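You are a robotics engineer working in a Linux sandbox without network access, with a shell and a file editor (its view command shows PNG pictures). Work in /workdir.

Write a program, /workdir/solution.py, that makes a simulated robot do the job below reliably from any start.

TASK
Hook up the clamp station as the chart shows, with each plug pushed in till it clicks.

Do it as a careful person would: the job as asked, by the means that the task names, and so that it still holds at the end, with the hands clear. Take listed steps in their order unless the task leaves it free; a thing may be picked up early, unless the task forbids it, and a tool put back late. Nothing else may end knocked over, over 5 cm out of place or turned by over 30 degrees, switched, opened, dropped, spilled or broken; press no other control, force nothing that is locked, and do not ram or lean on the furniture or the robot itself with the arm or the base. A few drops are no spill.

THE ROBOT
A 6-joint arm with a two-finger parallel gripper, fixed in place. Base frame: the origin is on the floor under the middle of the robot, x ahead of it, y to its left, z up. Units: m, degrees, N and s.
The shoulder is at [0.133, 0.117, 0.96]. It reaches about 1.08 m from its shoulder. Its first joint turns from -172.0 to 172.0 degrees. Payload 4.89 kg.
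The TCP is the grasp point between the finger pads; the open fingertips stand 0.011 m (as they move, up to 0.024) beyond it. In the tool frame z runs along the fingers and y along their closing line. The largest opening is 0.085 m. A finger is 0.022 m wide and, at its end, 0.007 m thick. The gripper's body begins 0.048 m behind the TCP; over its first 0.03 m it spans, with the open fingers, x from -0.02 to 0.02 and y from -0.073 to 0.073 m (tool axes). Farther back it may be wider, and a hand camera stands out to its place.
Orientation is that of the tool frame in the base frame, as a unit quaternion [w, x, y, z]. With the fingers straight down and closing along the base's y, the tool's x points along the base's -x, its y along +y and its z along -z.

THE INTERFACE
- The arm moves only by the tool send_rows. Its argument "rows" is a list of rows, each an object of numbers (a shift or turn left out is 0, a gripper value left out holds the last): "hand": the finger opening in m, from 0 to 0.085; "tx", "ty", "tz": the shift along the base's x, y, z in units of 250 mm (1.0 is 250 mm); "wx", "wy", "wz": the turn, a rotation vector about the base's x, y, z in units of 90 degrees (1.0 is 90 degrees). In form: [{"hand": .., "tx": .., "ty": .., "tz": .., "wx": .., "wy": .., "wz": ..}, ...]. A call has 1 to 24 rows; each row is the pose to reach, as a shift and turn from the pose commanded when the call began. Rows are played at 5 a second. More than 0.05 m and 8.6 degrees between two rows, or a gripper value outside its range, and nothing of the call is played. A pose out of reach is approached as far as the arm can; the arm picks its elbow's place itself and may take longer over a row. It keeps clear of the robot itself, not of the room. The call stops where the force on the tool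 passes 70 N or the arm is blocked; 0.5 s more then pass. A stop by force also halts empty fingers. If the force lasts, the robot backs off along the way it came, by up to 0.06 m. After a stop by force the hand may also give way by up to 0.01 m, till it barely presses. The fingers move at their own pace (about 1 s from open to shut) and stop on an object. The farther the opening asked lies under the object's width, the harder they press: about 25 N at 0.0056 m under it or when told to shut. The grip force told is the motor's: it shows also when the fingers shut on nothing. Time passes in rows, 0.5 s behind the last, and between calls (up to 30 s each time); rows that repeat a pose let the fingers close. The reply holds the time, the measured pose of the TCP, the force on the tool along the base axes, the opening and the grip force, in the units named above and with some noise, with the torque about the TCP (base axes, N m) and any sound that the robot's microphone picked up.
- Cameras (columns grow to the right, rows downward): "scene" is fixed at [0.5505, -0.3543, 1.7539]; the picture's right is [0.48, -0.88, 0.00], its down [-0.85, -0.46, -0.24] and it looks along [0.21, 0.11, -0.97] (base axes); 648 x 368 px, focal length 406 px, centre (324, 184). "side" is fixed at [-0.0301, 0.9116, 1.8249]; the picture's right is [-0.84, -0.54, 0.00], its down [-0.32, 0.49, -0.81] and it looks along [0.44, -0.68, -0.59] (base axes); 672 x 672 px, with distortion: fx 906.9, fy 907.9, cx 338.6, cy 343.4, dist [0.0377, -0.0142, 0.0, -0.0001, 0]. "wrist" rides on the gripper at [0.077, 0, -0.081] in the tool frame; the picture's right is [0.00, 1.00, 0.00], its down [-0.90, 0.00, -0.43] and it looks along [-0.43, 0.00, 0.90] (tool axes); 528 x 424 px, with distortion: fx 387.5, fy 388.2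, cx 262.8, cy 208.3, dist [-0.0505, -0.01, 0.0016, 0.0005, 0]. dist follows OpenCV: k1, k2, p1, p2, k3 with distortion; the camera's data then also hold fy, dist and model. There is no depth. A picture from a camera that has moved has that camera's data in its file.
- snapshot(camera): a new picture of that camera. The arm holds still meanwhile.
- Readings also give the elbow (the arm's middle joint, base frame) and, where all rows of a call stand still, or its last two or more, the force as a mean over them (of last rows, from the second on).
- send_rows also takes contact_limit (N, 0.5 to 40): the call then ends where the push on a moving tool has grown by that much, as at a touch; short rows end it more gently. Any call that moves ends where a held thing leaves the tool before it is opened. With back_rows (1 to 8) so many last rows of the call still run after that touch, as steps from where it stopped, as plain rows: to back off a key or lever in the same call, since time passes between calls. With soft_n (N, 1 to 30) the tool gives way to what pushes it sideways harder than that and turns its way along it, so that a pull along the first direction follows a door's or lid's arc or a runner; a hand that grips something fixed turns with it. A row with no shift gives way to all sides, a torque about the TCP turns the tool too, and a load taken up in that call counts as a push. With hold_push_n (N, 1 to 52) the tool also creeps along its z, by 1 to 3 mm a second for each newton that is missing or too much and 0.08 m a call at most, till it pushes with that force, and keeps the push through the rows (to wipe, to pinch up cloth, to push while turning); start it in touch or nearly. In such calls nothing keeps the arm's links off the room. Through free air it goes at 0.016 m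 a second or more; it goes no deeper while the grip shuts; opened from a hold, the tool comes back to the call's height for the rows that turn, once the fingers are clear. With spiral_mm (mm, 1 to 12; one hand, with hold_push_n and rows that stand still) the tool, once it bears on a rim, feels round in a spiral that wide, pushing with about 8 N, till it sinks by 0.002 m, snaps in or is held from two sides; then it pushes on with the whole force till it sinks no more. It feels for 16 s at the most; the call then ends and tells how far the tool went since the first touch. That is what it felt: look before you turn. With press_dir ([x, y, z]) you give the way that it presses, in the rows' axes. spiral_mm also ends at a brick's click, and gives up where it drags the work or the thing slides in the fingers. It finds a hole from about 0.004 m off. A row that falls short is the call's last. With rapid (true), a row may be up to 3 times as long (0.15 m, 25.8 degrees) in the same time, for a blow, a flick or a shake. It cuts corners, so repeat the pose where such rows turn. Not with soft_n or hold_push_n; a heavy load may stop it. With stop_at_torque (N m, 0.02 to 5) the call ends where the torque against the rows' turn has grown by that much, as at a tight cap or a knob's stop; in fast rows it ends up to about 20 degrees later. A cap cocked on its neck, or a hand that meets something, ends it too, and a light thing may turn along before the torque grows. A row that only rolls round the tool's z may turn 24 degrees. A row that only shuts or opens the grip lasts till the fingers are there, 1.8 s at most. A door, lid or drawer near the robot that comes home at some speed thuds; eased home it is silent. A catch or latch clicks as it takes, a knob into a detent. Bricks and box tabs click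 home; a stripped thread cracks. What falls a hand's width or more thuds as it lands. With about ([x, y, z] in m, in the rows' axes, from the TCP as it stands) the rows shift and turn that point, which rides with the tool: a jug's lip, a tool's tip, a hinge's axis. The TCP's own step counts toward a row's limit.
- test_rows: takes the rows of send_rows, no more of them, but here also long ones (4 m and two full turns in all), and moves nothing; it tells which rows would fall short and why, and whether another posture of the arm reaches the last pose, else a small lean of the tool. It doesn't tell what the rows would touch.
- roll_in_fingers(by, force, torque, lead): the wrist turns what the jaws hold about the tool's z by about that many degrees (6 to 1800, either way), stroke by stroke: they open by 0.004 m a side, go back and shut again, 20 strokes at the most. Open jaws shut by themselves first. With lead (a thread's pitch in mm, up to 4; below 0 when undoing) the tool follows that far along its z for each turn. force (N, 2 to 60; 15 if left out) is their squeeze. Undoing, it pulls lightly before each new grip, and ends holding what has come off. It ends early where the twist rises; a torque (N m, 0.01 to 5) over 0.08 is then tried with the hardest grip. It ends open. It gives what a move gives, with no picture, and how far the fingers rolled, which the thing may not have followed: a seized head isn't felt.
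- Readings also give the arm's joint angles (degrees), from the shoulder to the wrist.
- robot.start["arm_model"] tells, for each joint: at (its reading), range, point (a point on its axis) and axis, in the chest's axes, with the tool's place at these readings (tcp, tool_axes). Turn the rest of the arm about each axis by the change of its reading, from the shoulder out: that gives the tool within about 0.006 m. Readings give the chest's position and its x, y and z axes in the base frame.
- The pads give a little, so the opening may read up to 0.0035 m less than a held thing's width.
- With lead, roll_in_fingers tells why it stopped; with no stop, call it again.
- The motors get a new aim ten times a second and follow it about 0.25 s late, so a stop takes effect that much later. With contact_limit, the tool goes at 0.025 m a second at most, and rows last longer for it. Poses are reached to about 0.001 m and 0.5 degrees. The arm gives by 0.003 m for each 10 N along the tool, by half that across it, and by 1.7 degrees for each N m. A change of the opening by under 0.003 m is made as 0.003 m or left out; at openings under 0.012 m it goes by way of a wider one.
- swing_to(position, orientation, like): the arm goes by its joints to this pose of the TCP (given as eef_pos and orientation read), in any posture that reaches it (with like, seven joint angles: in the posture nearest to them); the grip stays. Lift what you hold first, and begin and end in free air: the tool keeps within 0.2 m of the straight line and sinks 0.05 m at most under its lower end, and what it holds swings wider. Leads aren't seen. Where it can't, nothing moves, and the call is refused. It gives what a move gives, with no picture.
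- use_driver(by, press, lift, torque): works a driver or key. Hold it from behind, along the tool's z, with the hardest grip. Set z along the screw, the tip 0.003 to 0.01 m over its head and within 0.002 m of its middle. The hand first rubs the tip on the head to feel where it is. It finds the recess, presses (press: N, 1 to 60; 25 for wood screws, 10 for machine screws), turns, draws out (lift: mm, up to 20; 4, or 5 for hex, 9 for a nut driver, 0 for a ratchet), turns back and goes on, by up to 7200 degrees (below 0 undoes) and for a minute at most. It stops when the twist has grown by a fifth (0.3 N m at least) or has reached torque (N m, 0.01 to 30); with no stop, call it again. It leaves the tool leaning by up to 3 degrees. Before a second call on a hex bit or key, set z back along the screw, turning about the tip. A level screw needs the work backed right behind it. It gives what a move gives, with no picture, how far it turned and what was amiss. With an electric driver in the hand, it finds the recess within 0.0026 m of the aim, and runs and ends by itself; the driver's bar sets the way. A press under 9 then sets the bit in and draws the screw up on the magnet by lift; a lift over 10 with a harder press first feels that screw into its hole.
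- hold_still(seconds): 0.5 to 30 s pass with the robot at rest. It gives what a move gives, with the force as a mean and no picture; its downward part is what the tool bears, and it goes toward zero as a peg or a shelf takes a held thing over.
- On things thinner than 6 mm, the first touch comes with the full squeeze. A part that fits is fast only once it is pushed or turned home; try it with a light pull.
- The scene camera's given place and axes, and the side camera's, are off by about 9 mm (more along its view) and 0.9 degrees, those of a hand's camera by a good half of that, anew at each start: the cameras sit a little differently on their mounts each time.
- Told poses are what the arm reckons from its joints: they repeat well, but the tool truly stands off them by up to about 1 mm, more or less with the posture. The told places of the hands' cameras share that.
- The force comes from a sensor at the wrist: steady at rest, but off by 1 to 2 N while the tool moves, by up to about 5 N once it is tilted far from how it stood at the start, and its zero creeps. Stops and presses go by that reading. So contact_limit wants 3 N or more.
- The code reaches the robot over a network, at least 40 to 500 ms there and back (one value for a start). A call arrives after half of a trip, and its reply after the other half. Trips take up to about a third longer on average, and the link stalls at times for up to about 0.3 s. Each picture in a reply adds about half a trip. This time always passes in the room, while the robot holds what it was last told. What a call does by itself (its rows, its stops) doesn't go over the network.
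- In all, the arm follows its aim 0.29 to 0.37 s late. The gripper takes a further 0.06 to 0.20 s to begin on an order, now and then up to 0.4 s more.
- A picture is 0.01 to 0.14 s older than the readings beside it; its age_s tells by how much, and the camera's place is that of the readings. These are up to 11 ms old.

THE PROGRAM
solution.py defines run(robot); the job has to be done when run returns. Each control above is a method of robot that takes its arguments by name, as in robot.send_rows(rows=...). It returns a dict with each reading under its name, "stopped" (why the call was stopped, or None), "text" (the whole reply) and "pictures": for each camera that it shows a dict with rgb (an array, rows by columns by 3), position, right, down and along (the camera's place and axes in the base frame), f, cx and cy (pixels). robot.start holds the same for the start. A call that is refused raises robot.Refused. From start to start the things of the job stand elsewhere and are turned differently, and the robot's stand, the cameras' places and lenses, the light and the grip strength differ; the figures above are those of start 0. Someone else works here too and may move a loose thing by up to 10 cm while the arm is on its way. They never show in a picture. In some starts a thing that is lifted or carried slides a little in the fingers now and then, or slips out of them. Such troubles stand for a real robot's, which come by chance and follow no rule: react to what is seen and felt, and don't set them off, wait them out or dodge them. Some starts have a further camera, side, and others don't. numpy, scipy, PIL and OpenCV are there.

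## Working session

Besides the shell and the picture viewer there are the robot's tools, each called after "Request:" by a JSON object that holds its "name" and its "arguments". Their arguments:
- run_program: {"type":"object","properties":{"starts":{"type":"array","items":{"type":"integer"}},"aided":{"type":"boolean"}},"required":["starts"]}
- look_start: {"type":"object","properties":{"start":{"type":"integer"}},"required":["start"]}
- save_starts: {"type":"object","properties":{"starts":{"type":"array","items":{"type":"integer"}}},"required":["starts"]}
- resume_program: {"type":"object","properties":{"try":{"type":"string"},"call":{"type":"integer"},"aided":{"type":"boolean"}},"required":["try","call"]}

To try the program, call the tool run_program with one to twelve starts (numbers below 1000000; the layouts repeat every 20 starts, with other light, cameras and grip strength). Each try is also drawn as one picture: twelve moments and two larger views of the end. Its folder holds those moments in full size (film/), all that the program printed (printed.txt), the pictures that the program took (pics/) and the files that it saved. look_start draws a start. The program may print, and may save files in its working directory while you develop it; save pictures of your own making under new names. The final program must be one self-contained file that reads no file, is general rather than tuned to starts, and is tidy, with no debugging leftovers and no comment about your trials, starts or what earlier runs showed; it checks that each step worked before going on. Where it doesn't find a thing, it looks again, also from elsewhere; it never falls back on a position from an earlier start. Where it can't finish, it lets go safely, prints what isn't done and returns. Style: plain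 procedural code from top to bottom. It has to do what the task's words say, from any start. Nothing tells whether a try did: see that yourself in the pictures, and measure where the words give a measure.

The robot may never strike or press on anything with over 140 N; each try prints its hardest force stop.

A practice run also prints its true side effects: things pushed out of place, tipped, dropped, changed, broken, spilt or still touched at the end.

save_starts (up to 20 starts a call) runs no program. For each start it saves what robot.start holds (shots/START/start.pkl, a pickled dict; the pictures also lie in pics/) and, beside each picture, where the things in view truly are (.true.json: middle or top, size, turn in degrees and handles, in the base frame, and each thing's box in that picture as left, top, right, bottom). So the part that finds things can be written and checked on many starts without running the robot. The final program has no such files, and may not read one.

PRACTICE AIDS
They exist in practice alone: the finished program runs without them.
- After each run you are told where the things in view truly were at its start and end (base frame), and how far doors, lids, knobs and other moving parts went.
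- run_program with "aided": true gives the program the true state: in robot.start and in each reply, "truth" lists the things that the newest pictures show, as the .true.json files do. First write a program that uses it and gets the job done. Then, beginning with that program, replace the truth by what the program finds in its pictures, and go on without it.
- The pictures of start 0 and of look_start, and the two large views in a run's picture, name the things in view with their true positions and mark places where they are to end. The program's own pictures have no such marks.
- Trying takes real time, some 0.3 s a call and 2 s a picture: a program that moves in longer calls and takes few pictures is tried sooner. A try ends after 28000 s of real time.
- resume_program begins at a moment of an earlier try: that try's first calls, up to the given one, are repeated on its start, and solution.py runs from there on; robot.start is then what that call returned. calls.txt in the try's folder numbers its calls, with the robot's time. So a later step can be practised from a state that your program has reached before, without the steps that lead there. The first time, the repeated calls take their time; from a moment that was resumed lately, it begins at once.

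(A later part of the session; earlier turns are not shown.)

```bash
cd /workdir && sed -n 830,1240p solution.py
```

```text
    for plugs, other in ((first, second[0]["colour"]), (second, first[0]["colour"])):
        crossings = [(plug, plug["under"][other]) for plug in plugs if other in plug["under"]]
        legs.append(min(crossings, key=lambda crossing: steps(*crossing)))
    (lower, _), (upper, _) = sorted(legs, key=lambda leg: steps(legs[0][0], leg[1]))
    across = direction(lower["pose"][3] + 90, 0)
    way = np.sign((lower["pose"][:3] - upper["pose"][:3]) @ across)
    x, y, _ = station_local(lower["pose"][:3] + across * way * 0.036)
    return dict(rate_grasp(upper), goal=[min(x, -0.05), y, -0.042], yaw=lower["pose"][3], side=-way)


def pinches(path, own, others):
    """Rates the places along a cable where the fingertips could pinch it."""
    found = []
    for i in range(2, min(len(path) - 1, 15)):
        tangent = path[i - 1] - path[i + 1]
        yaw = (np.degrees(np.arctan2(tangent[1], tangent[0])) + 90) % 180 - 90
        rest = away_from(own, path[max(i - 3, 0):i + 4], 0.012)
        things = around(obstacles(np.vstack([others, rest])), path[i], 0.15)
        for lean in (4, 15):
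            tcp, R = grasp_pose(np.array([*(path[i] - 0.002 * UP), yaw, 0]), lean)
            cost = clash(things, tcp, R, 0.016) + awkward(tcp, R) + 0.4 * i + 0.1 * lean + missed(path[i], 0.012)
            found.append({"cost": cost, "place": path[i], "tcp": tcp, "R": R, "slack": CABLE - 0.008 * i})
    return found


def plan_drag(plug):
    """Finds where to pinch a plug's cable and where to pull it so that the plug comes to lie free."""
    pose, path, lift = plug["pose"], plug["path"], 0.004
    still = obstacles(np.vstack([plug["others"], away_from(plug["own"], path, 0.011)]))
    loops = np.column_stack([plug["loops"], np.ones(len(plug["loops"]))])
    anchors = [SOCKETS[name] for name in CHART[plug["colour"]] if name in state["plugged"]]
    here, belly = station_local(pose[:3]), station_local(path[-8:]).mean(axis=0)[1]
    turn = np.clip(wrap(state["station"][3] - pose[3]), -60, 60)
    goals, plans = [], []
    for x in set(np.clip(here[0] - np.array([0, 0.03, 0.06]), -0.14, -0.045)):
        for y in here[1] + np.arange(-0.12, 0.121, 0.01):
            goal = station_point([x, y, -0.0435])
            distance = np.linalg.norm(goal - pose[:3])
            cost = crowding(-0.04 if anchors else x, y, still) + 20 * distance + 200 * max(0.03 - distance, 0)
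            for anchor in anchors:
                spread = (y - anchor) * np.sign(belly - anchor)
                cost += 200 * max(spread - 0.095, 0.07 - spread, 0)
            goals.append((cost, goal))
    for pinch in pinches(path, plug["own"], np.vstack([plug["others"], plug_hull(pose)])):
        tcp, near = pinch["tcp"], around(still, pinch["tcp"], 0.22)
        for cost, goal in sorted(goals, key=lambda entry: entry[0])[:16]:
            end = goal + rot("z", turn) @ (tcp - pose[:3])
            end[2] = tcp[2] + lift
            sweep = [(tcp + (end - tcp) * s, rot("z", turn * s) @ pinch["R"]) for s in np.arange(1, 10) / 9]
            cost += pinch["cost"] + max(clash(near, *at, 0.008) for at in sweep[2::3]) + awkward(*sweep[-1])
            cost += 60 * np.linalg.norm(end - tcp) * np.mean([clash(loops, *at, 0.008) for at in sweep])
            for anchor in anchors:
                stretch = np.linalg.norm(end - station_point([-0.044, anchor, -0.02]))
                cost += 500 * max(stretch - 0.8 * pinch["slack"], 0)
            plans.append(dict(pinch, cost=cost, end=end, turn=turn, lift=lift, goal=goal))
    return min(plans, key=lambda plan: plan["cost"], default=None)


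def plan_fetch(robot, colour):
    """For a plug that is nowhere to be seen: plans to swing the cable's rearmost part in from the bench's edge."""
    plugged = [name for name in CHART[colour] if name in state["plugged"]]
    anchor = np.mean([SOCKETS[name] for name in plugged or CHART[colour]])
    for y in (anchor, anchor - 0.16, anchor + 0.16):
        middle = station_point([-0.19, y, -0.052])
        cables = cable_points(scan(robot, middle), middle)[0]
        own = cables.pop(colour)
        low = own[(own[:, 2] < bench() + 0.03) & (station_local(own)[:, 0] > -0.25)]
        if len(low) < 40 or np.sum(station_local(low)[:, 0] < -0.21) < 10:
            continue
        rear = around(low, low[np.argsort(station_local(low)[:, 0])[10]], 0.006).mean(axis=0)
        heading = unit((around(own[own[:, 0] > rear[0]], rear, 0.025) - rear).sum(axis=0))
        plans = pinches(trace(own, rear, heading), own, np.vstack(list(cables.values())))
        if plans:
            plan, pivot = min(plans, key=lambda plan: plan["cost"]), station_point([-0.06, anchor, 0])
            arm = station_local(plan["tcp"]) - station_local(pivot)
            turn = -np.sign(arm[1]) * max(60 - abs(np.degrees(np.arctan2(arm[1], -arm[0]))), 15)
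            end = pivot + rot("z", turn) @ (plan["tcp"] - pivot) * [0.8, 0.8, 1]
            return dict(plan, end=end + 0.01 * UP, turn=turn * 1.2, lift=0.07, goal=None)
    return None


# ---- Handling plugs and cables ----

def grip(robot, opening):
    return note(robot.send_rows(rows=[row([0, 0, 0], hand=opening)] * 2))["finger_gap"]


def holding():
    """Whether the fingers stand a sleeve's width apart."""
    return 0.0135 < state["reply"]["finger_gap"] < 0.019


def arrived(p):
    return np.linalg.norm(state["p"] - p) < 0.003


def held_at(job):
    """The held plug's sleeve in station coordinates."""
    return station_local(state["p"] + state["R"] @ job["held"])


def withdraw(robot):
    """Draws the hand out from among the cables, trying other ways where it catches on one."""
    back, across = -state["R"][:, 2], state["R"][:, 1]
    for way in (back, UP, unit(UP + 0.4 * across), unit(UP - 0.4 * across), unit(2 * UP - back), back, UP):
        rise = bench() + 0.13 - state["p"][2]
        if rise < 0.003 or not move(robot, state["p"] + way * rise / way[2], step=0.015, contact_limit=8)["stopped"]:
            break
        move(robot, state["p"] - way * 0.008, step=0.004, contact_limit=8)
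    move(robot, state["p"] + UP * max(bench() + 0.18 - state["p"][2], 0), step=0.02)


def pick(robot, job):
    """Checks from close above that the plug still lies there and grips its sleeve; tells whether it holds it."""
    pose, colour = job["pose"], job["colour"]
    tcp, R = grasp_pose(pose, job["lean"], job["ahead"])
    hover = tcp - R[:, 2] * 0.08
    move(robot, hover + UP * 0.05, R, hand=job["gap"])
    move(robot, hover, R, contact_limit=10)
    view = look(robot)
    seen, _ = fit_edges([view], colour, pose, [0.003, 0.003, 0.0002, 8, 1])
    if pose_score([view], colour, seen) < 0.65:
        print(f"The {colour} plug is not seen where it lay.")
        return False
    tcp, R = grasp_pose(seen, job["lean"], job["ahead"])
    target = tcp + R[:, 1] * job["aside"]
    move(robot, target - R[:, 2] * 0.07, R, contact_limit=10)
    move(robot, target, R, step=0.01, contact_limit=10)
    if not arrived(target):
        print(f"The fingers met something on their way down to the {colour} plug.")
        state["missed"].append(pose[:3])
        return False
    grip(robot, 0)
    job["held"] = R.T @ (seen[:3] - tcp)
    job["ridge"] = ridge(look(robot), job["held"], job["lean"], np.zeros((1, 2)))[0]
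    if not holding():
        print(f"The fingers did not shut on the {colour} plug.")
    return holding()


def bring(robot, job, place, R):
    """Moves the held plug's sleeve to a place in station coordinates; tells whether it got there."""
    target = station_point(place) - R @ job["held"]
    if np.linalg.norm(state["p"] - target) > 0.0007 or not np.allclose(R, state["R"], atol=0.01):
        move(robot, target, R, step=0.02, contact_limit=12)
    there = np.linalg.norm(state["p"] - target) < 0.006
    if not (holding() and there):
        print(f"The {job['colour']} plug", "was held up on its way." if holding() else "slipped out of the fingers.")
    return holding() and there


def carry(robot, job, goal, detour):
    """Takes the held plug to a place before the station, by way of a detour along it.

    A first end stays low, so that the other end trails on the bench, and comes out from under plugged cables
    before it rises; a second end goes over them.
    """
    R, upright = state["R"], attitude(job.get("yaw", state["station"][3]), job["lean"])
    (x, _, z), start, first = goal, held_at(job), job["side"] != 0
    loosened = np.array([min(start[0], -0.048), start[1], start[2] + 0.004])
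    level = max((0.02 if covered(start[1], detour) else -0.02) if first else 0.035, start[2] + 0.005)
    away = -R[:, 2] @ rot("z", state["station"][3])
    lane = next((start[1] + d for d in (0, 0.015, -0.015, 0.03, -0.03) if not covered(start[1] + d)), None)
    if first and level > 0 and start[0] < -0.1 and start[2] < -0.025 and lane is not None:
        low = loosened + away * (-0.02 - loosened[2]) / away[2]
        level = 0.02 if covered(lane, detour) else -0.02
        path = [(low, R), ([low[0], lane, -0.02], R), ([-0.07, lane, -0.02], upright), ([-0.07, lane, level], upright)]
    else:
        path = [(loosened, R), (loosened + away * (level - loosened[2]) / away[2], R)]
    onward = [min(path[-1][0][0], x - 0.01), detour, level], [x, detour, level], [x, detour, min(level, z)], goal
    for place, turn in path + [(place, upright) for place in onward]:
        if not bring(robot, job, place, turn):
            return False
    return True


def follow_slide(robot, job):
    """Measures how the plug has slid and tilted in the fingers since it was gripped.

    A slide and an opposite tilt look much like no change at all, so such a pair needs a clearly better match.
    """
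    changes = np.array([(slide, tilt) for slide in np.arange(-0.003, 0.009, 0.00025) for tilt in range(-16, 35)])
    match = ridge(look(robot), job["held"], job["lean"], changes) @ job["ridge"]
    slide, tilt = changes.T
    opposed = (slide * tilt < 0) * np.minimum(50 * abs(slide), 0.025 * abs(tilt))
    best = np.argmax(match - np.minimum(opposed, 0.15) - np.minimum(0.015 * abs(tilt), 0.1))
    if match[best] > 0.6:
        job["held"] = job["held"] + [0, 0, slide[best]]
        job["lean"] -= tilt[best]


def shortfall(job):
    return HOME - held_at(job)[0]


def push(robot, job, short, limit):
    """Pushes the held plug straight ahead until it is that short of home or the force has grown by the limit."""
    way = direction(state["station"][3], 0) * (shortfall(job) - short)
    count = int(np.clip(np.linalg.norm(way) / 0.001, 1, 24))
    reply = note(robot.send_rows(rows=[row(way * (i + 1) / count) for i in range(count)], contact_limit=limit))
    return reply


def insert(robot, job):
    """Enters the pin gently, feeling for the hole if it meets the rim, and pushes it home; tells whether it is.

    A plug that was taken up already sticking in its socket may have clicked before, and counts by its depth.
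    One that jams is left sticking, to be gripped anew; one that missed the hole is drawn back.
    """
    pin, replies = PIN[job["colour"]], []
    if shortfall(job) > pin:
        replies.append(push(robot, job, pin - 0.005, 7))
    if shortfall(job) > pin - 0.003:
        axis = direction(state["station"][3], 0).tolist()
        replies.append(note(robot.send_rows(rows=[row([0, 0, 0])] * 10, hold_push_n=22, spiral_mm=4, press_dir=axis)))
    if not any(reply.get("heard") for reply in replies) and shortfall(job) < pin - 0.002:
        replies.append(push(robot, job, -0.009, 26))
    if any(reply.get("heard") for reply in replies) and shortfall(job) < 0.004:
        return True
    if socket_at(job["pose"]) == job["socket"] and shortfall(job) < 0.001:
        return True
    print(f"The {job['colour']} plug did not click into {job['socket']}.")
    _, y, z = held_at(job)
    beside = shortfall(job) < 0.001 and np.hypot(y - SOCKETS[job["socket"]], z) > 0.006
    if holding() and (beside or shortfall(job) > pin - 0.002):
        bring(robot, job, [-0.055, y, z], state["R"])
    return False


def let_go(robot, job):
    """Opens the fingers, with a plug that is in no socket first lowered to the bench; gives the plug's place."""
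    place = state["p"] + state["R"][:, 2] * 0.02
    x, y, z = station_local(place)
    if holding() and "held" in job and x < -0.04 and z > -0.038:
        bring(robot, job, [x, y, -0.042], state["R"])
    grip(robot, max(min(state["reply"]["finger_gap"], job["gap"]), 0.026))
    withdraw(robot)
    return place


def plug_in(robot, job):
    """Takes a plug and pushes it into its socket, or pushes home one that already sticks in it."""
    name, side, yaw = job["socket"], job["side"], state["station"][3]
    y = SOCKETS[name]
    if not pick(robot, job):
        return False
    if socket_at(job["pose"]) == name:
        bring(robot, job, [station_local(job["pose"][:3])[0], y, 0], attitude(yaw, job["lean"]))
        return holding() and insert(robot, job)
    if not carry(robot, job, [-0.05, y, 0], y + side * 0.03 * (free_gap(name, side) > 0.15)):
        return False
    follow_slide(robot, job)
    front = [HOME - PIN[job["colour"]] - 0.005, y, 0.001]
    return bring(robot, job, front, attitude(yaw, job["lean"])) and insert(robot, job)


def connect(robot, job):
    """Tries one plug in its socket, lets go of it and notes where to look next."""
    home = plug_in(robot, job)
    place = let_go(robot, job)
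    if home:
        state["plugged"].append(job["socket"])
        place = station_point([-0.04, SOCKETS[job["socket"]] + 0.06 * job["side"], 0])
    if not home or job["side"]:
        state["expected"][job["colour"]] = place


def lay_aside(robot, job):
    """Moves a loose cable along the bench by one of its plugs."""
    if pick(robot, job):
        carry(robot, job, job["goal"], job["goal"][1])
    place = let_go(robot, job)
    state["expected"][job["colour"]] = place + direction(state["station"][3] + 90, 0) * 0.03 * job["side"]


def drag(robot, colour, plan):
    """Pinches a cable and pulls it so that its plug comes out into the open; gives way where the cable resists."""
    tcp, R, turned = plan["tcp"], plan["R"], rot("z", plan["turn"]) @ plan["R"]
    move(robot, tcp - R[:, 2] * 0.08 + UP * 0.05, R, hand=0.016)
    move(robot, tcp - R[:, 2] * 0.08, R, contact_limit=8)
    move(robot, tcp + R[:, 2] * 0.0015, R, step=0.01, contact_limit=8)
    if arrived(tcp) and 0.002 < grip(robot, 0) < 0.008:
        above = np.array([*plan["end"][:2], tcp[2] + plan["lift"]])
        for place, turn in ((tcp + UP * plan["lift"], R), (above, turned), (plan["end"], turned)):
            start = state["p"]
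            if not arrived(place) and move(robot, place, turn, step=0.005, contact_limit=6)["stopped"]:
                move(robot, state["p"] + np.clip(start - state["p"], -0.012, 0.012), step=0.004, contact_limit=8)
                break
        if plan["goal"] is not None:
            state["expected"][colour] = plan["goal"]
    else:
        print(f"The fingers did not get hold of the {colour} cable.")
        state["missed"].append(plan["place"])
    grip(robot, 0.016)
    withdraw(robot)


# ---- The job ----

def uncover(robot, plugs):
    """Moves a loose cable that lies across these plugs' cable off it, or unhooks the two; tells whether it tried."""
    colour = plugs[0]["colour"]
    for other in dict.fromkeys(name for plug in plugs for name in plug["under"]):
        upper = locate(robot, other)
        if any(colour in plug["under"] for plug in upper):
            job = plan_unhook(plugs, upper)
        else:
            way = outward(other)
            extent = station_local(np.vstack([plug["path"] for plug in plugs]))[:, 1]
            job = plan_aside(upper, way, max(way * extent) + 0.03)
        if job and job["cost"] < 20:
            lay_aside(robot, job)
            state["expected"][colour] = np.mean([plug["pose"][:3] for plug in plugs], axis=0)
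            return True
    return False


def make_room(robot, plugs, wanted):
    """Brings the wanted plug out into the open, by the cable's other plug or by the cable; tells whether it tried."""
    colour = wanted["colour"]
    if len(plugs) == 2:
        way = outward(colour)
        job = plan_aside(plugs, way, max((way * SOCKETS[name] + 0.05 for name in state["plugged"]), default=-1))
        if job and job["total"] < 10:
            lay_aside(robot, job)
            return True
    plan = plan_drag(wanted["plug"])
    if plan is None or plan["cost"] > 45:
        return False
    state["expected"][colour] = wanted["pose"][:3]
    drag(robot, colour, plan)
    return True


def hook_up(robot, colour):
    """Connects both ends of a cable, looking anew after each step."""
    uncovered = moved = lost = 0
    for _ in range(12):
        if not free_sockets(colour) or lost > 3:
            return
        plugs = locate(robot, colour)
        if not plugs:
            print(f"No loose {colour} plug is in sight; looking along the bench's edge.")
            lost += 1
            plan = plan_fetch(robot, colour)
            if plan:
                drag(robot, colour, plan)
            continue
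        job, wanted = plan_connection(plugs)
        if uncovered < 3 and uncover(robot, plugs):
            uncovered += 1
        elif moved < 4 and job["total"] > 15 + 3 * moved and wanted["cost"] > 8 and make_room(robot, plugs, wanted):
            moved += 1
        elif job["cost"] < 45:
            connect(robot, job)
        else:
            print(f"The fingers have no room at the {colour} plug.")
            return


def standing_out(views, colour, name):
    """How far the plug in a socket is seen to stand out from home; far if it isn't seen there."""
    poses = np.tile(seated_pose(name), (15, 1))
    poses[:, :3] -= np.outer(np.arange(15) / 1000, direction(state["station"][3], 0))
    scores = pose_score(views, colour, poses)
    pose, edges = fit_edges(views, colour, poses[np.argmax(scores)], [0.003, 0.002, 0.002, 5, 5])
    return HOME - station_local(pose[:3])[0] if scores.max() + edges / 4 > 0.8 else 0.02


def inspect(robot):
    """Looks at every plugged end again and strikes those off the list that are not home."""
    colour_of = {name: colour for colour, ends in CHART.items() for name in ends}
    seen = {}
    for names in (list(SOCKETS)[:4], list(SOCKETS)[4:7], list(SOCKETS)[7:]):
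        views = scan(robot, station_point([-0.05, np.mean([SOCKETS[name] for name in names]), 0]))
        seen.update({name: standing_out(views, colour_of[name], name) for name in names if name in state["plugged"]})
    usual = np.clip(np.median([0, *seen.values()]), -0.001, 0.001)
    for name, short in seen.items():
        if short - usual > 0.0011:
            print(f"The {colour_of[name]} plug does not look home in {name}.")
            state["plugged"].remove(name)
            state["expected"][colour_of[name]] = seated_pose(name)[:3]


def run(robot):
    state.clear()
    state.update(offset=0.0, plugged=[], expected={}, missed=[])
    note(robot.start)
    try:
        if not survey(robot):
            print("Not done: the station's sockets were not found, nothing is connected.")
            return
        for _ in range(3):
            for colour in CHART:
                hook_up(robot, colour)
            inspect(robot)
            if len(state["plugged"]) == len(SOCKETS):
                print("Done: all ten plugs are home.")
                return
    except robot.Refused as refusal:
        print("The robot refused a call:", refusal)
        grip(robot, 0.026)
        if "station" in state:
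            withdraw(robot)
    print("Not done:", ", ".join(f"{colour} plug into {name}" for colour in CHART for name in free_sockets(colour)))
```

```bash
cd /workdir && awk 'NR<=3' runs/020_start204/calls.txt | cut -c1-200; grep -n snapshot runs/020_start204/calls.txt | cut -c1-100 | awk '{print}' | sed -n 95,200p; echo; grep -n snapshot runs/020_start200/calls.txt | cut -c1-100 | sed -n 80,150p
```

```text
1 2.4 s send_rows
2 2.5 s snapshot
3 5.4 s send_rows
319:319 554.3 s snapshot
321:321 556.4 s snapshot
323:323 558.8 s snapshot
325:325 560.6 s snapshot
327:327 562.8 s snapshot
330:330 568.7 s snapshot
334:334 575.9 s snapshot
342:342 592.7 s snapshot
350:350 610.2 s snapshot
352:352 612.2 s snapshot
354:354 613.4 s snapshot
356:356 616.3 s snapshot
367:367 645.2 s snapshot
369:369 646.4 s snapshot
371:371 647.8 s snapshot
373:373 650.3 s snapshot
375:375 653.1 s snapshot
377:377 655.3 s snapshot
379:379 657.1 s snapshot
381:381 658.4 s snapshot
383:383 660.3 s snapshot
385:385 663.5 s snapshot
387:387 665.6 s snapshot
389:389 667.5 s snapshot
391:391 669.7 s snapshot
393:393 672.9 s snapshot
395:395 675.2 s snapshot
397:397 677.9 s snapshot
399:399 680.1 s snapshot
411:411 714.0 s snapshot
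413:413 716.1 s snapshot
415:415 717.7 s snapshot
417:417 718.9 s snapshot
419:419 720.3 s snapshot
421:421 723.2 s snapshot
423:423 725.3 s snapshot
425:425 727.2 s snapshot
427:427 729.4 s snapshot
429:429 732.9 s snapshot
431:431 735.1 s snapshot
433:433 737.1 s snapshot
435:435 739.5 s snapshot
437:437 742.4 s snapshot
439:439 744.5 s snapshot
441:441 745.8 s snapshot
443:443 748.0 s snapshot
445:445 751.3 s snapshot
447:447 753.5 s snapshot
449:449 755.5 s snapshot
451:451 757.8 s snapshot
453:453 760.9 s snapshot
455:455 762.9 s snapshot
457:457 764.5 s snapshot
459:459 765.7 s snapshot
461:461 767.0 s snapshot
463:463 772.6 s snapshot
465:465 774.9 s snapshot
467:467 776.7 s snapshot
469:469 778.9 s snapshot
471:471 781.6 s snapshot
473:473 783.9 s snapshot
475:475 785.7 s snapshot
477:477 788.0 s snapshot
479:479 790.8 s snapshot
481:481 792.9 s snapshot
483:483 794.1 s snapshot
485:485 796.4 s snapshot
487:487 798.6 s snapshot
489:489 800.7 s snapshot
491:491 802.2 s snapshot
493:493 803.4 s snapshot
495:495 804.7 s snapshot
498:498 811.7 s snapshot
502:502 818.9 s snapshot
508:508 842.7 s snapshot
516:516 860.4 s snapshot
518:518 862.6 s snapshot
520:520 864.6 s snapshot
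522:522 866.8 s snapshot
524:524 869.5 s snapshot
526:526 871.8 s snapshot
528:528 873.8 s snapshot
530:530 876.1 s snapshot
532:532 878.9 s snapshot
534:534 881.0 s snapshot
536:536 882.3 s snapshot
538:538 884.6 s snapshot

272:272 469.1 s snapshot
274:274 470.9 s snapshot
276:276 473.1 s snapshot
278:278 475.8 s snapshot
280:280 478.0 s snapshot
282:282 479.8 s snapshot
284:284 482.1 s snapshot
286:286 485.3 s snapshot
288:288 487.5 s snapshot
290:290 489.4 s snapshot
292:292 491.6 s snapshot
294:294 494.5 s snapshot
296:296 496.8 s snapshot
298:298 498.6 s snapshot
300:300 500.9 s snapshot
302:302 504.2 s snapshot
304:304 506.4 s snapshot
306:306 508.3 s snapshot
308:308 510.5 s snapshot
310:310 513.1 s snapshot
312:312 515.1 s snapshot
314:314 517.4 s snapshot
316:316 519.2 s snapshot
318:318 521.5 s snapshot
322:322 530.6 s snapshot
326:326 537.6 s snapshot
332:332 554.4 s snapshot
340:340 571.1 s snapshot
342:342 573.2 s snapshot
344:344 575.5 s snapshot
346:346 576.7 s snapshot
348:348 579.0 s snapshot
351:351 585.4 s snapshot
355:355 592.6 s snapshot
361:361 603.0 s snapshot
369:369 619.9 s snapshot
371:371 622.6 s snapshot
373:373 623.8 s snapshot
375:375 626.9 s snapshot
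378:378 633.6 s snapshot
382:382 640.5 s snapshot
388:388 660.3 s snapshot
396:396 678.3 s snapshot
398:398 680.5 s snapshot
400:400 683.2 s snapshot
402:402 686.3 s snapshot
404:404 689.0 s snapshot
406:406 691.3 s snapshot
408:408 693.2 s snapshot
410:410 695.5 s snapshot
412:412 698.3 s snapshot
414:414 700.6 s snapshot
416:416 702.2 s snapshot
418:418 705.4 s snapshot
```

```bash
cd /workdir && mkdir -p tmp && python - <<'E'
from PIL import Image, ImageDraw
def sheet(run, ids, out, cols=4):
    W,H=396,318
    im=Image.new('RGB',(W*cols,H*((len(ids)+cols-1)//cols)))
    for k,i in enumerate(ids):
        p=Image.open(f'runs/{run}/pics/{i:03d}_wrist.png').convert('RGB').resize((W,H))
        ImageDraw.Draw(p).text((4,4),str(i),fill=(255,255,0))
        im.paste(p,(W*(k%cols),H*(k//cols)))
    im.save(out)
sheet('020_start204',[352,354,369,371,375,377,379,381,395,397,413,415,419,439,441,455,459,461,489,491],'tmp/s204.png')
sheet('020_start200',[272,274,280,282,288,290,296,298,304,306,310,314,316,322,326,332],'tmp/s200.png')
E
sed -n 226,272p runs/020_start200/calls.txt | tr '\n' ';'
```

```text
226 391.8 s send_rows;227 393.6 s send_rows;228 393.8 s snapshot;229 395.0 s send_rows;230 396.8 s send_rows;231 398.5 s send_rows;232 401.9 s send_rows;233 403.1 s send_rows;234 404.8 s send_rows;235 405.0 s snapshot;236 406.5 s send_rows;237 409.1 s send_rows;238 413.1 s send_rows;239 414.9 s send_rows;240 418.3 s send_rows;241 419.9 s send_rows;242 421.6 s send_rows;243 421.8 s snapshot;244 423.8 s send_rows;245 424.0 s snapshot;246 425.7 s send_rows;247 425.9 s snapshot;248 427.9 s send_rows;249 428.1 s snapshot;250 431.8 s send_rows;251 434.8 s send_rows;252 439.0 s send_rows;253 440.5 s send_rows;254 441.9 s send_rows;255 444.7 s send_rows;256 446.0 s send_rows;257 451.0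 s send_rows;258 452.5 s send_rows;259 454.1 s send_rows;260 454.3 s snapshot;261 456.4 s send_rows;262 456.5 s snapshot;263 458.1 s send_rows;264 458.3 s snapshot;265 460.5 s send_rows;266 460.7 s snapshot;267 464.2 s send_rows;268 464.3 s snapshot;269 466.7 s send_rows;270 466.8 s snapshot;271 468.9 s send_rows;272 469.1 s snapshot;Traceback (most recent call last):
  File "<stdin>", line 10, in <module>
  File "<stdin>", line 6, in sheet
    fp = builtins.open(filename, "rb")
FileNotFoundError: [Errno 2] No such file or directory: 'runs/020_start204/pics/352_wrist.png'
```

View /workdir/tmp/s204.png

```text
The path /workdir/tmp/s204.png does not exist. Please provide a valid path.
```

View /workdir/tmp/s200.png

```text
The path /workdir/tmp/s200.png does not exist. Please provide a valid path.
```

```bash
cd /workdir && ls runs/020_start204/pics | grep png | tr '\n' ' '; echo; ls runs/020_start200/pics | grep png | tr '\n' ' '; ls runs/020_start204/film runs/020_start200/film
```

```text
000_scene.png 000_side.png 000_wrist.png 002_wrist.png 005_wrist.png 007_wrist.png 009_wrist.png 012_wrist.png 014_wrist.png 016_wrist.png 019_wrist.png 021_wrist.png 024_wrist.png 026_wrist.png 028_wrist.png 031_wrist.png 033_wrist.png 035_wrist.png 039_wrist.png 044_wrist.png 052_wrist.png 063_wrist.png 065_wrist.png 068_wrist.png 070_wrist.png 074_wrist.png 079_wrist.png 088_wrist.png 098_wrist.png 100_wrist.png 103_wrist.png 105_wrist.png 107_wrist.png 111_wrist.png 115_wrist.png 124_wrist.png 134_wrist.png 136_wrist.png 138_wrist.png 141_wrist.png 144_wrist.png 149_wrist.png 156_wrist.png 167_wrist.png 169_wrist.png 171_wrist.png 173_wrist.png 175_wrist.png 177_wrist.png 180_wrist.png 182_wrist.png 184_wrist.png 186_wrist.png 190_wrist.png 194_wrist.png 205_wrist.png 208_wrist.png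 210_wrist.png 212_wrist.png 215_wrist.png 220_wrist.png 227_wrist.png 236_wrist.png 238_wrist.png 240_wrist.png 243_wrist.png 245_wrist.png 247_wrist.png 249_wrist.png 251_wrist.png 253_wrist.png 266_wrist.png 268_wrist.png 270_wrist.png 272_wrist.png 275_wrist.png 279_wrist.png 286_wrist.png 295_wrist.png 297_wrist.png 299_wrist.png 301_wrist.png 303_wrist.png 305_wrist.png 307_wrist.png 309_wrist.png 311_wrist.png 315_wrist.png 319_wrist.png 326_wrist.png 335_wrist.png 337_wrist.png 339_wrist.png 341_wrist.png 345_wrist.png 349_wrist.png 355_wrist.png 364_wrist.png 366_wrist.png 368_wrist.png 370_wrist.png 372_wrist.png 375_wrist.png 380_wrist.png 388_wrist.png 397_wrist.png 399_wrist.png 401_wrist.png 403_wrist.png 415_wrist.png 417_wrist.png 419_wrist.png 421_wrist.png 423_wrist.png 425_wrist.png 427_wrist.png 429_wrist.png 431_wrist.png 433_wrist.png 435_wrist.png 437_wrist.png 440_wrist.png 442_wrist.png 444_wrist.png 446_wrist.png 448_wrist.png 461_wrist.png 463_wrist.png 465_wrist.png 467_wrist.png 469_wrist.png 471_wrist.png 473_wrist.png 475_wrist.png 477_wrist.png 479_wrist.png 481_wrist.png 483_wrist.png 485_wrist.png 488_wrist.png 490_wrist.png 492_wrist.png 494_wrist.png 496_wrist.png 498_wrist.png 500_wrist.png 502_wrist.png 504_wrist.png 506_wrist.png 508_wrist.png 510_wrist.png 512_wrist.png 514_wrist.png 516_wrist.png 518_wrist.png 520_wrist.png 523_wrist.png 525_wrist.png 527_wrist.png 529_wrist.png 531_wrist.png 533_wrist.png 535_wrist.png 537_wrist.png 539_wrist.png 541_wrist.png 543_wrist.png 545_wrist.png 547_wrist.png 550_wrist.png 554_wrist.png 561_wrist.png 569_wrist.png 571_wrist.png 573_wrist.png 575_wrist.png 578_wrist.png 580_wrist.png 582_wrist.png 584_wrist.png 586_wrist.png 588_wrist.png 590_wrist.png 592_wrist.png 
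000_scene.png 000_side.png 000_wrist.png 002_wrist.png 005_wrist.png 007_wrist.png 009_wrist.png 012_wrist.png 014_wrist.png 016_wrist.png 019_wrist.png 021_wrist.png 024_wrist.png 026_wrist.png 028_wrist.png 031_wrist.png 033_wrist.png 035_wrist.png 039_wrist.png 044_wrist.png 053_wrist.png 064_wrist.png 066_wrist.png 069_wrist.png 071_wrist.png 075_wrist.png 080_wrist.png 090_wrist.png 100_wrist.png 102_wrist.png 104_wrist.png 107_wrist.png 109_wrist.png 113_wrist.png 117_wrist.png 126_wrist.png 128_wrist.png 130_wrist.png 132_wrist.png 136_wrist.png 141_wrist.png 148_wrist.png 157_wrist.png 159_wrist.png 162_wrist.png 164_wrist.png 167_wrist.png 172_wrist.png 179_wrist.png 188_wrist.png 190_wrist.png 192_wrist.png 194_wrist.png 196_wrist.png 200_wrist.png 204_wrist.png 212_wrist.png 221_wrist.png 223_wrist.png 225_wrist.png 227_wrist.png 230_wrist.png 235_wrist.png 242_wrist.png 250_wrist.png 253_wrist.png 255_wrist.png 257_wrist.png 259_wrist.png 262_wrist.png 266_wrist.png 274_wrist.png 283_wrist.png 285_wrist.png 287_wrist.png 289_wrist.png 301_wrist.png 303_wrist.png 305_wrist.png 307_wrist.png 310_wrist.png 312_wrist.png 314_wrist.png 316_wrist.png 318_wrist.png 320_wrist.png 322_wrist.png 324_wrist.png 326_wrist.png 328_wrist.png 330_wrist.png 333_wrist.png 335_wrist.png 337_wrist.png 339_wrist.png 341_wrist.png 343_wrist.png 345_wrist.png 347_wrist.png 349_wrist.png 351_wrist.png 353_wrist.png 356_wrist.png 358_wrist.png 360_wrist.png 362_wrist.png 366_wrist.png 370_wrist.png 377_wrist.png 385_wrist.png 388_wrist.png 390_wrist.png 392_wrist.png 394_wrist.png 397_wrist.png 401_wrist.png 407_wrist.png 416_wrist.png 418_wrist.png 420_wrist.png 422_wrist.png 425_wrist.png 430_wrist.png 436_wrist.png 445_wrist.png 447_wrist.png 449_wrist.png 451_wrist.png 453_wrist.png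 455_wrist.png 457_wrist.png 459_wrist.png 461_wrist.png 463_wrist.png 465_wrist.png 467_wrist.png runs/020_start200/film:
00_0s.png
01_26s.png
02_65s.png
03_89s.png
04_117s.png
05_167s.png
06_213s.png
07_302s.png
08_374s.png
09_464s.png
10_639s.png
11_706s.png

runs/020_start204/film:
00_0s.png
01_39s.png
02_77s.png
03_105s.png
04_155s.png
05_217s.png
06_300s.png
07_412s.png
08_570s.png
09_670s.png
10_781s.png
11_885s.png
```

```bash
cd /workdir && python - <<'E'
from PIL import Image, ImageDraw
import glob
def sheet(run, ids, out, cols=4):
    calls=[(int(l.split()[0]),l.split()[1]) for l in open(f'runs/{run}/calls.txt') if 'snapshot' in l]
    pics=sorted(glob.glob(f'runs/{run}/pics/*_wrist.png'))[1:]
    print(len(calls),len(pics))
    m={c:(p,t) for (c,t),p in zip(calls,pics)}
    W,H=396,318
    im=Image.new('RGB',(W*cols,H*((len(ids)+cols-1)//cols)))
    for k,i in enumerate(ids):
        p=Image.open(m[i][0]).convert('RGB').resize((W,H))
        ImageDraw.Draw(p).text((4,4),f'{i} {m[i][1]}s',fill=(255,255,0))
        im.paste(p,(W*(k%cols),H*(k//cols)))
    im.save(out)
sheet('020_start204',[352,354,369,371,375,377,379,381,395,397,413,415,419,439,441,455,459,461,489,491],'tmp/s204.png')
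sheet('020_start200',[245,247,262,264,268,270,274,282,288,290,298,306,310,314,322,326],'tmp/s200.png')
E
```

```text
181 181
133 133
```

View /workdir/tmp/s204.png

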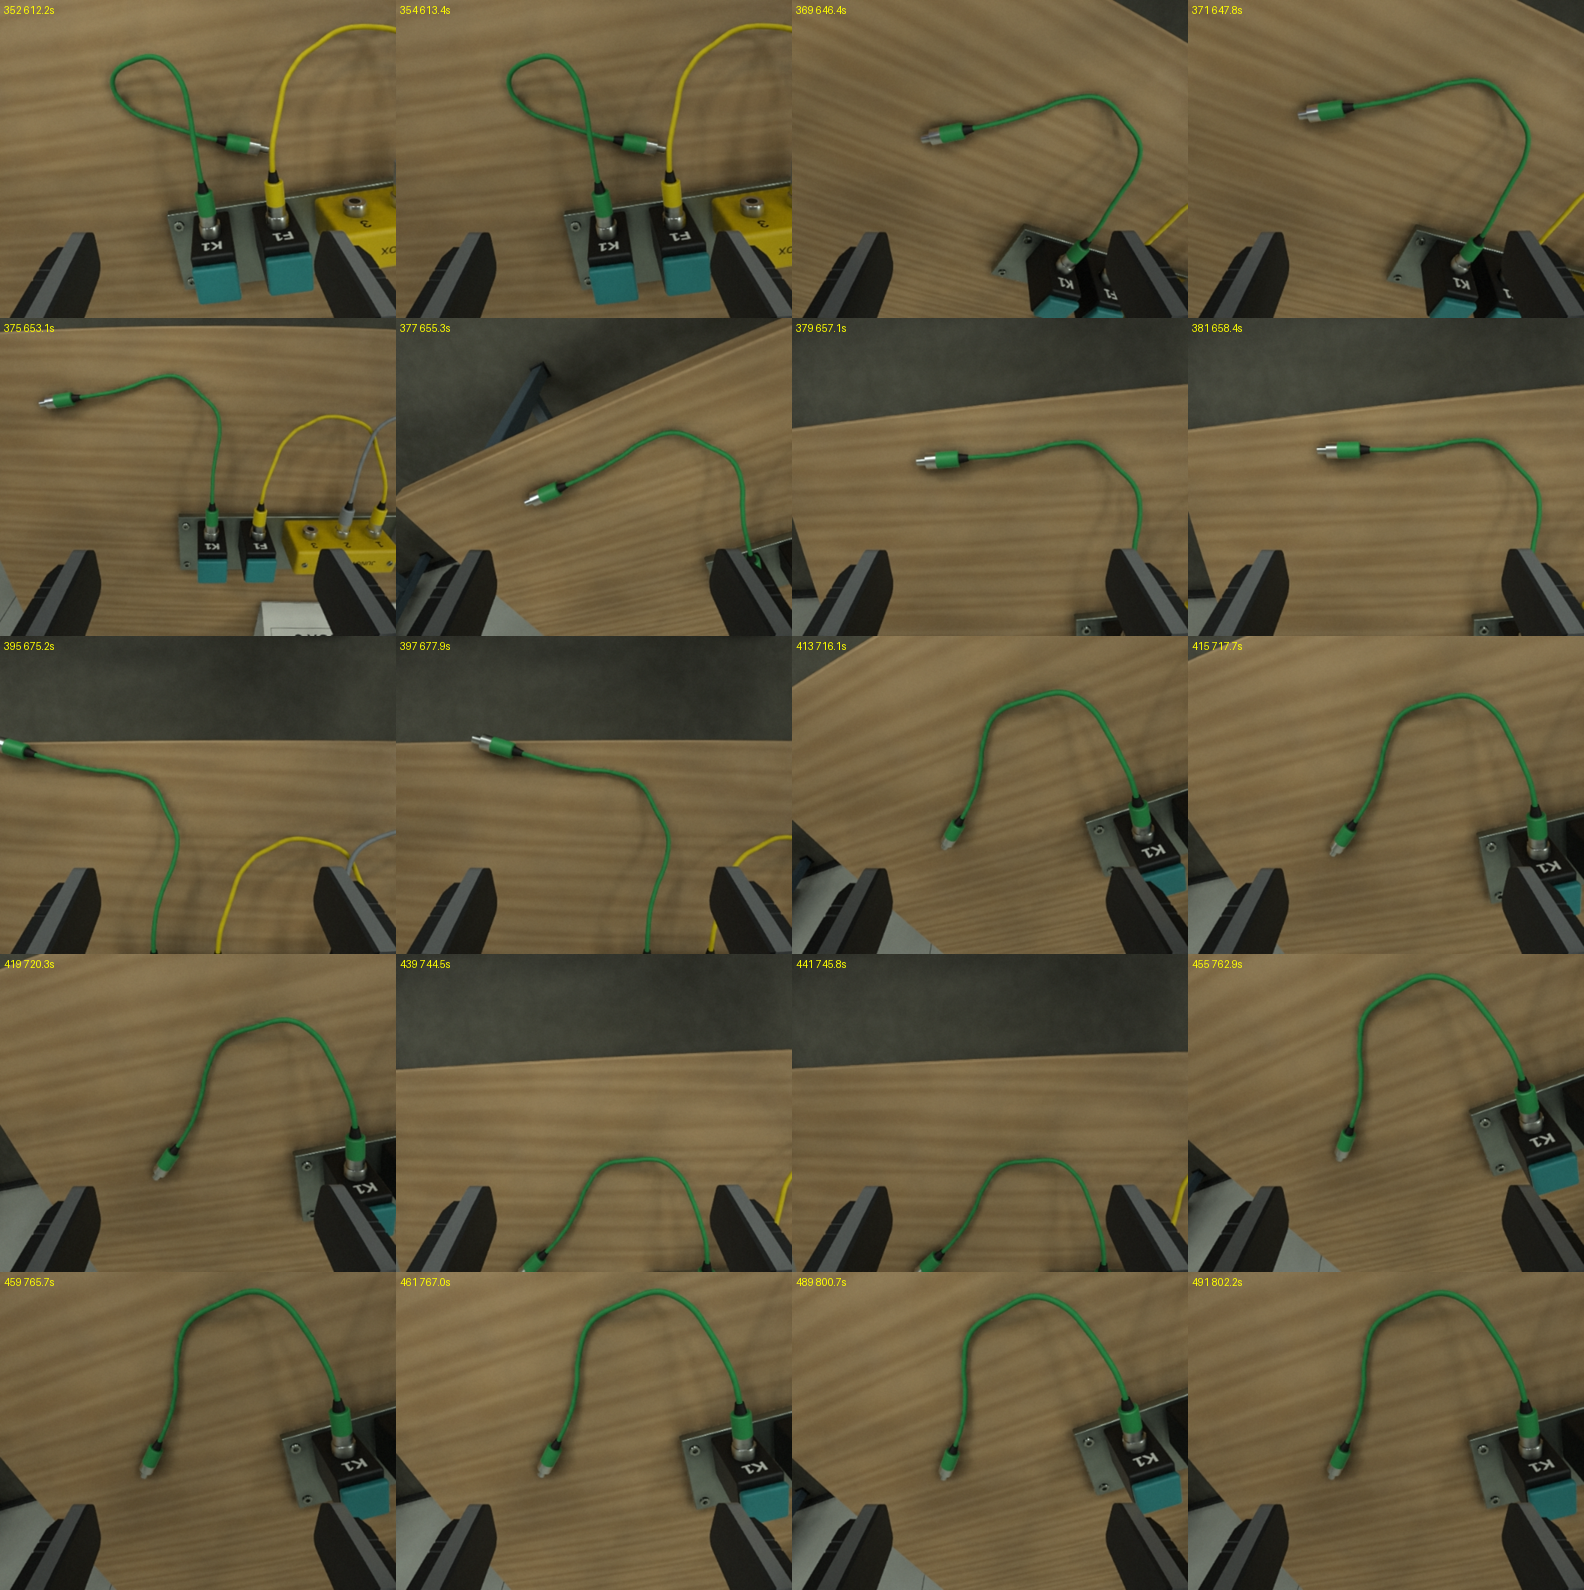

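View /workdir/tmp/s200.png

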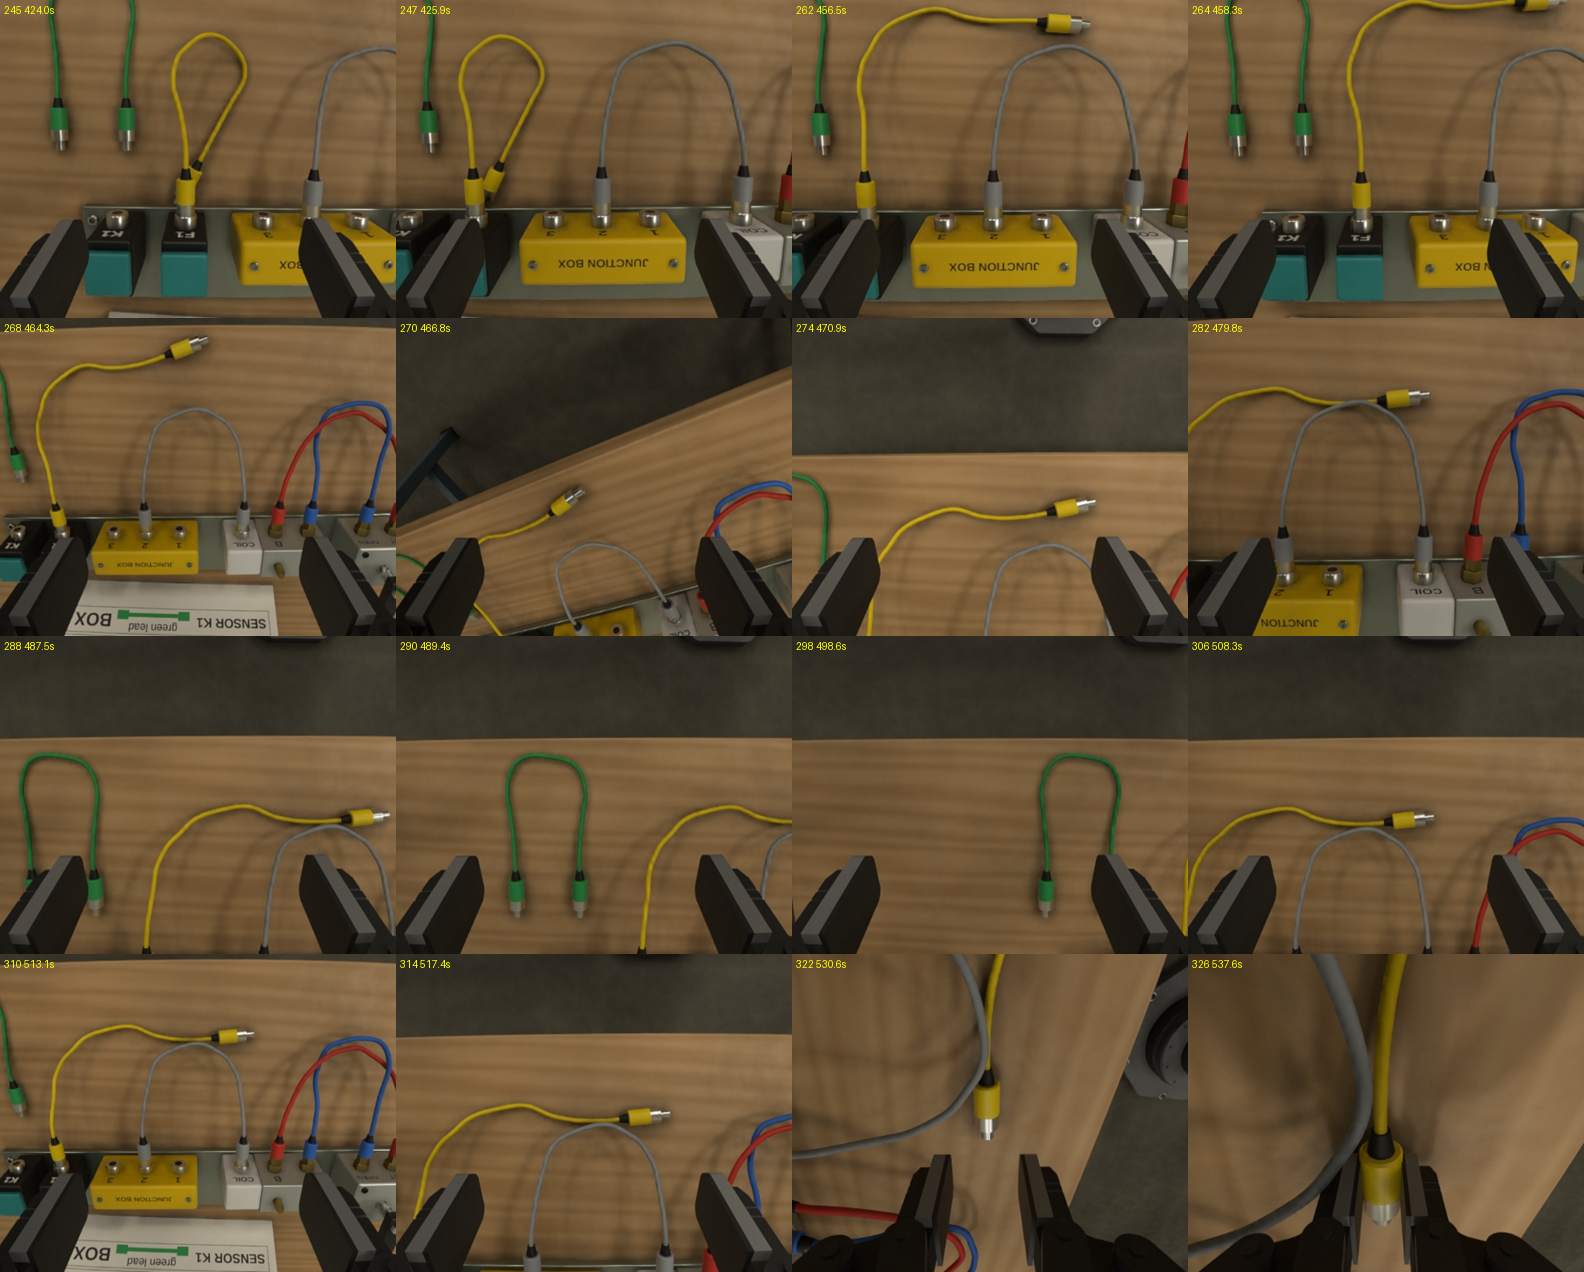

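```bash
cd /workdir && cat dev/replay_last.py; cat dev/clean.sh dev/build.sh; cat dev/ed.py; cat runs/020_start204/pics/502_wrist.json; free -m; nproc
```

```text
import sys,json,glob,resource,time,tracemalloc,cv2,numpy as np
sys.path.insert(0,'/workdir'); import solution as M
rss=lambda: resource.getrusage(resource.RUSAGE_SELF).ru_maxrss//1024
print('import',rss())
run,colour,plugged=sys.argv[1],sys.argv[2],[s for s in sys.argv[3].split(',') if s]
F=sorted(glob.glob(f'/workdir/runs/{run}/pics/*_wrist.png'))[1:]
def pic(f): return dict(json.load(open(f[:-3]+'json')),rgb=cv2.imread(f)[:,:,::-1].copy())
class Fake:
    i=0
    def snapshot(s,camera): s.i+=1; return dict(pictures=dict(wrist=pic(F[s.i-1])))
M.move=lambda *a,**k:None
M.state.update(offset=0.0,plugged=plugged,expected={},missed=[],p=np.zeros(3),R=np.eye(3),reply=dict(finger_gap=0.085))
R=Fake(); print(M.survey(R),M.state['station'].round(3),'survey',rss())
R.i=len(F)-4; V=[M.look(R) for _ in range(4)]
middle=np.mean([v['C'] for v in V],axis=0)+[0.115,0,0]; middle[2]=M.bench()
tracemalloc.start()
for name,f in [('cable_points',lambda:M.cable_points(V,middle)),('study',lambda:M.study(V,colour,middle))]:
    tracemalloc.reset_peak(); t=time.time(); P=f(); print(name,round(time.time()-t,1),'s peak MB',tracemalloc.get_traced_memory()[1]>>20,'rss',rss())
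j,w=M.plan_connection(P); M.plan_drag(w['plug']); print(len(P),'plugs, cost',round(j['cost'],1),'rss',rss())
cd /workdir; cat dev/base.py dev/plug.py dev/plan.py dev/act.py | grep -v '# DEV$' > solution.py; python -c "import solution"; rm -rf __pycache__
cd /workdir; cat dev/base.py dev/plug.py dev/plan.py dev/act.py dev/devtools.py > solution.py; python -c "import solution"
def sub(path, old, new):
    s=open(path).read(); assert s.count(old)==1,(path,old[:60],s.count(old)); open(path,'w').write(s.replace(old,new))
def between(path, a, b, new):
    s=open(path).read(); i=s.index(a); j=s.index(b,i) if b else len(s); open(path,'w').write(s[:i]+new+s[j:])
{"position": [0.5127, -0.1607, 1.0113], "right": [0.4201, 0.9075, 0.0018], "down": [0.7412, -0.3444, 0.5762], "along": [0.5236, -0.2408, -0.8173], "f": 387.5, "cx": 262.8, "cy": 208.3, "fy": 388.2, "dist": [-0.0505, -0.01, 0.0016, 0.0005, 0], "model": "radial", "age_s": 0.025}               total        used        free      shared  buff/cache   available
Mem:            3984         381        3440          13         416        3602
Swap:              0           0           0
2
```

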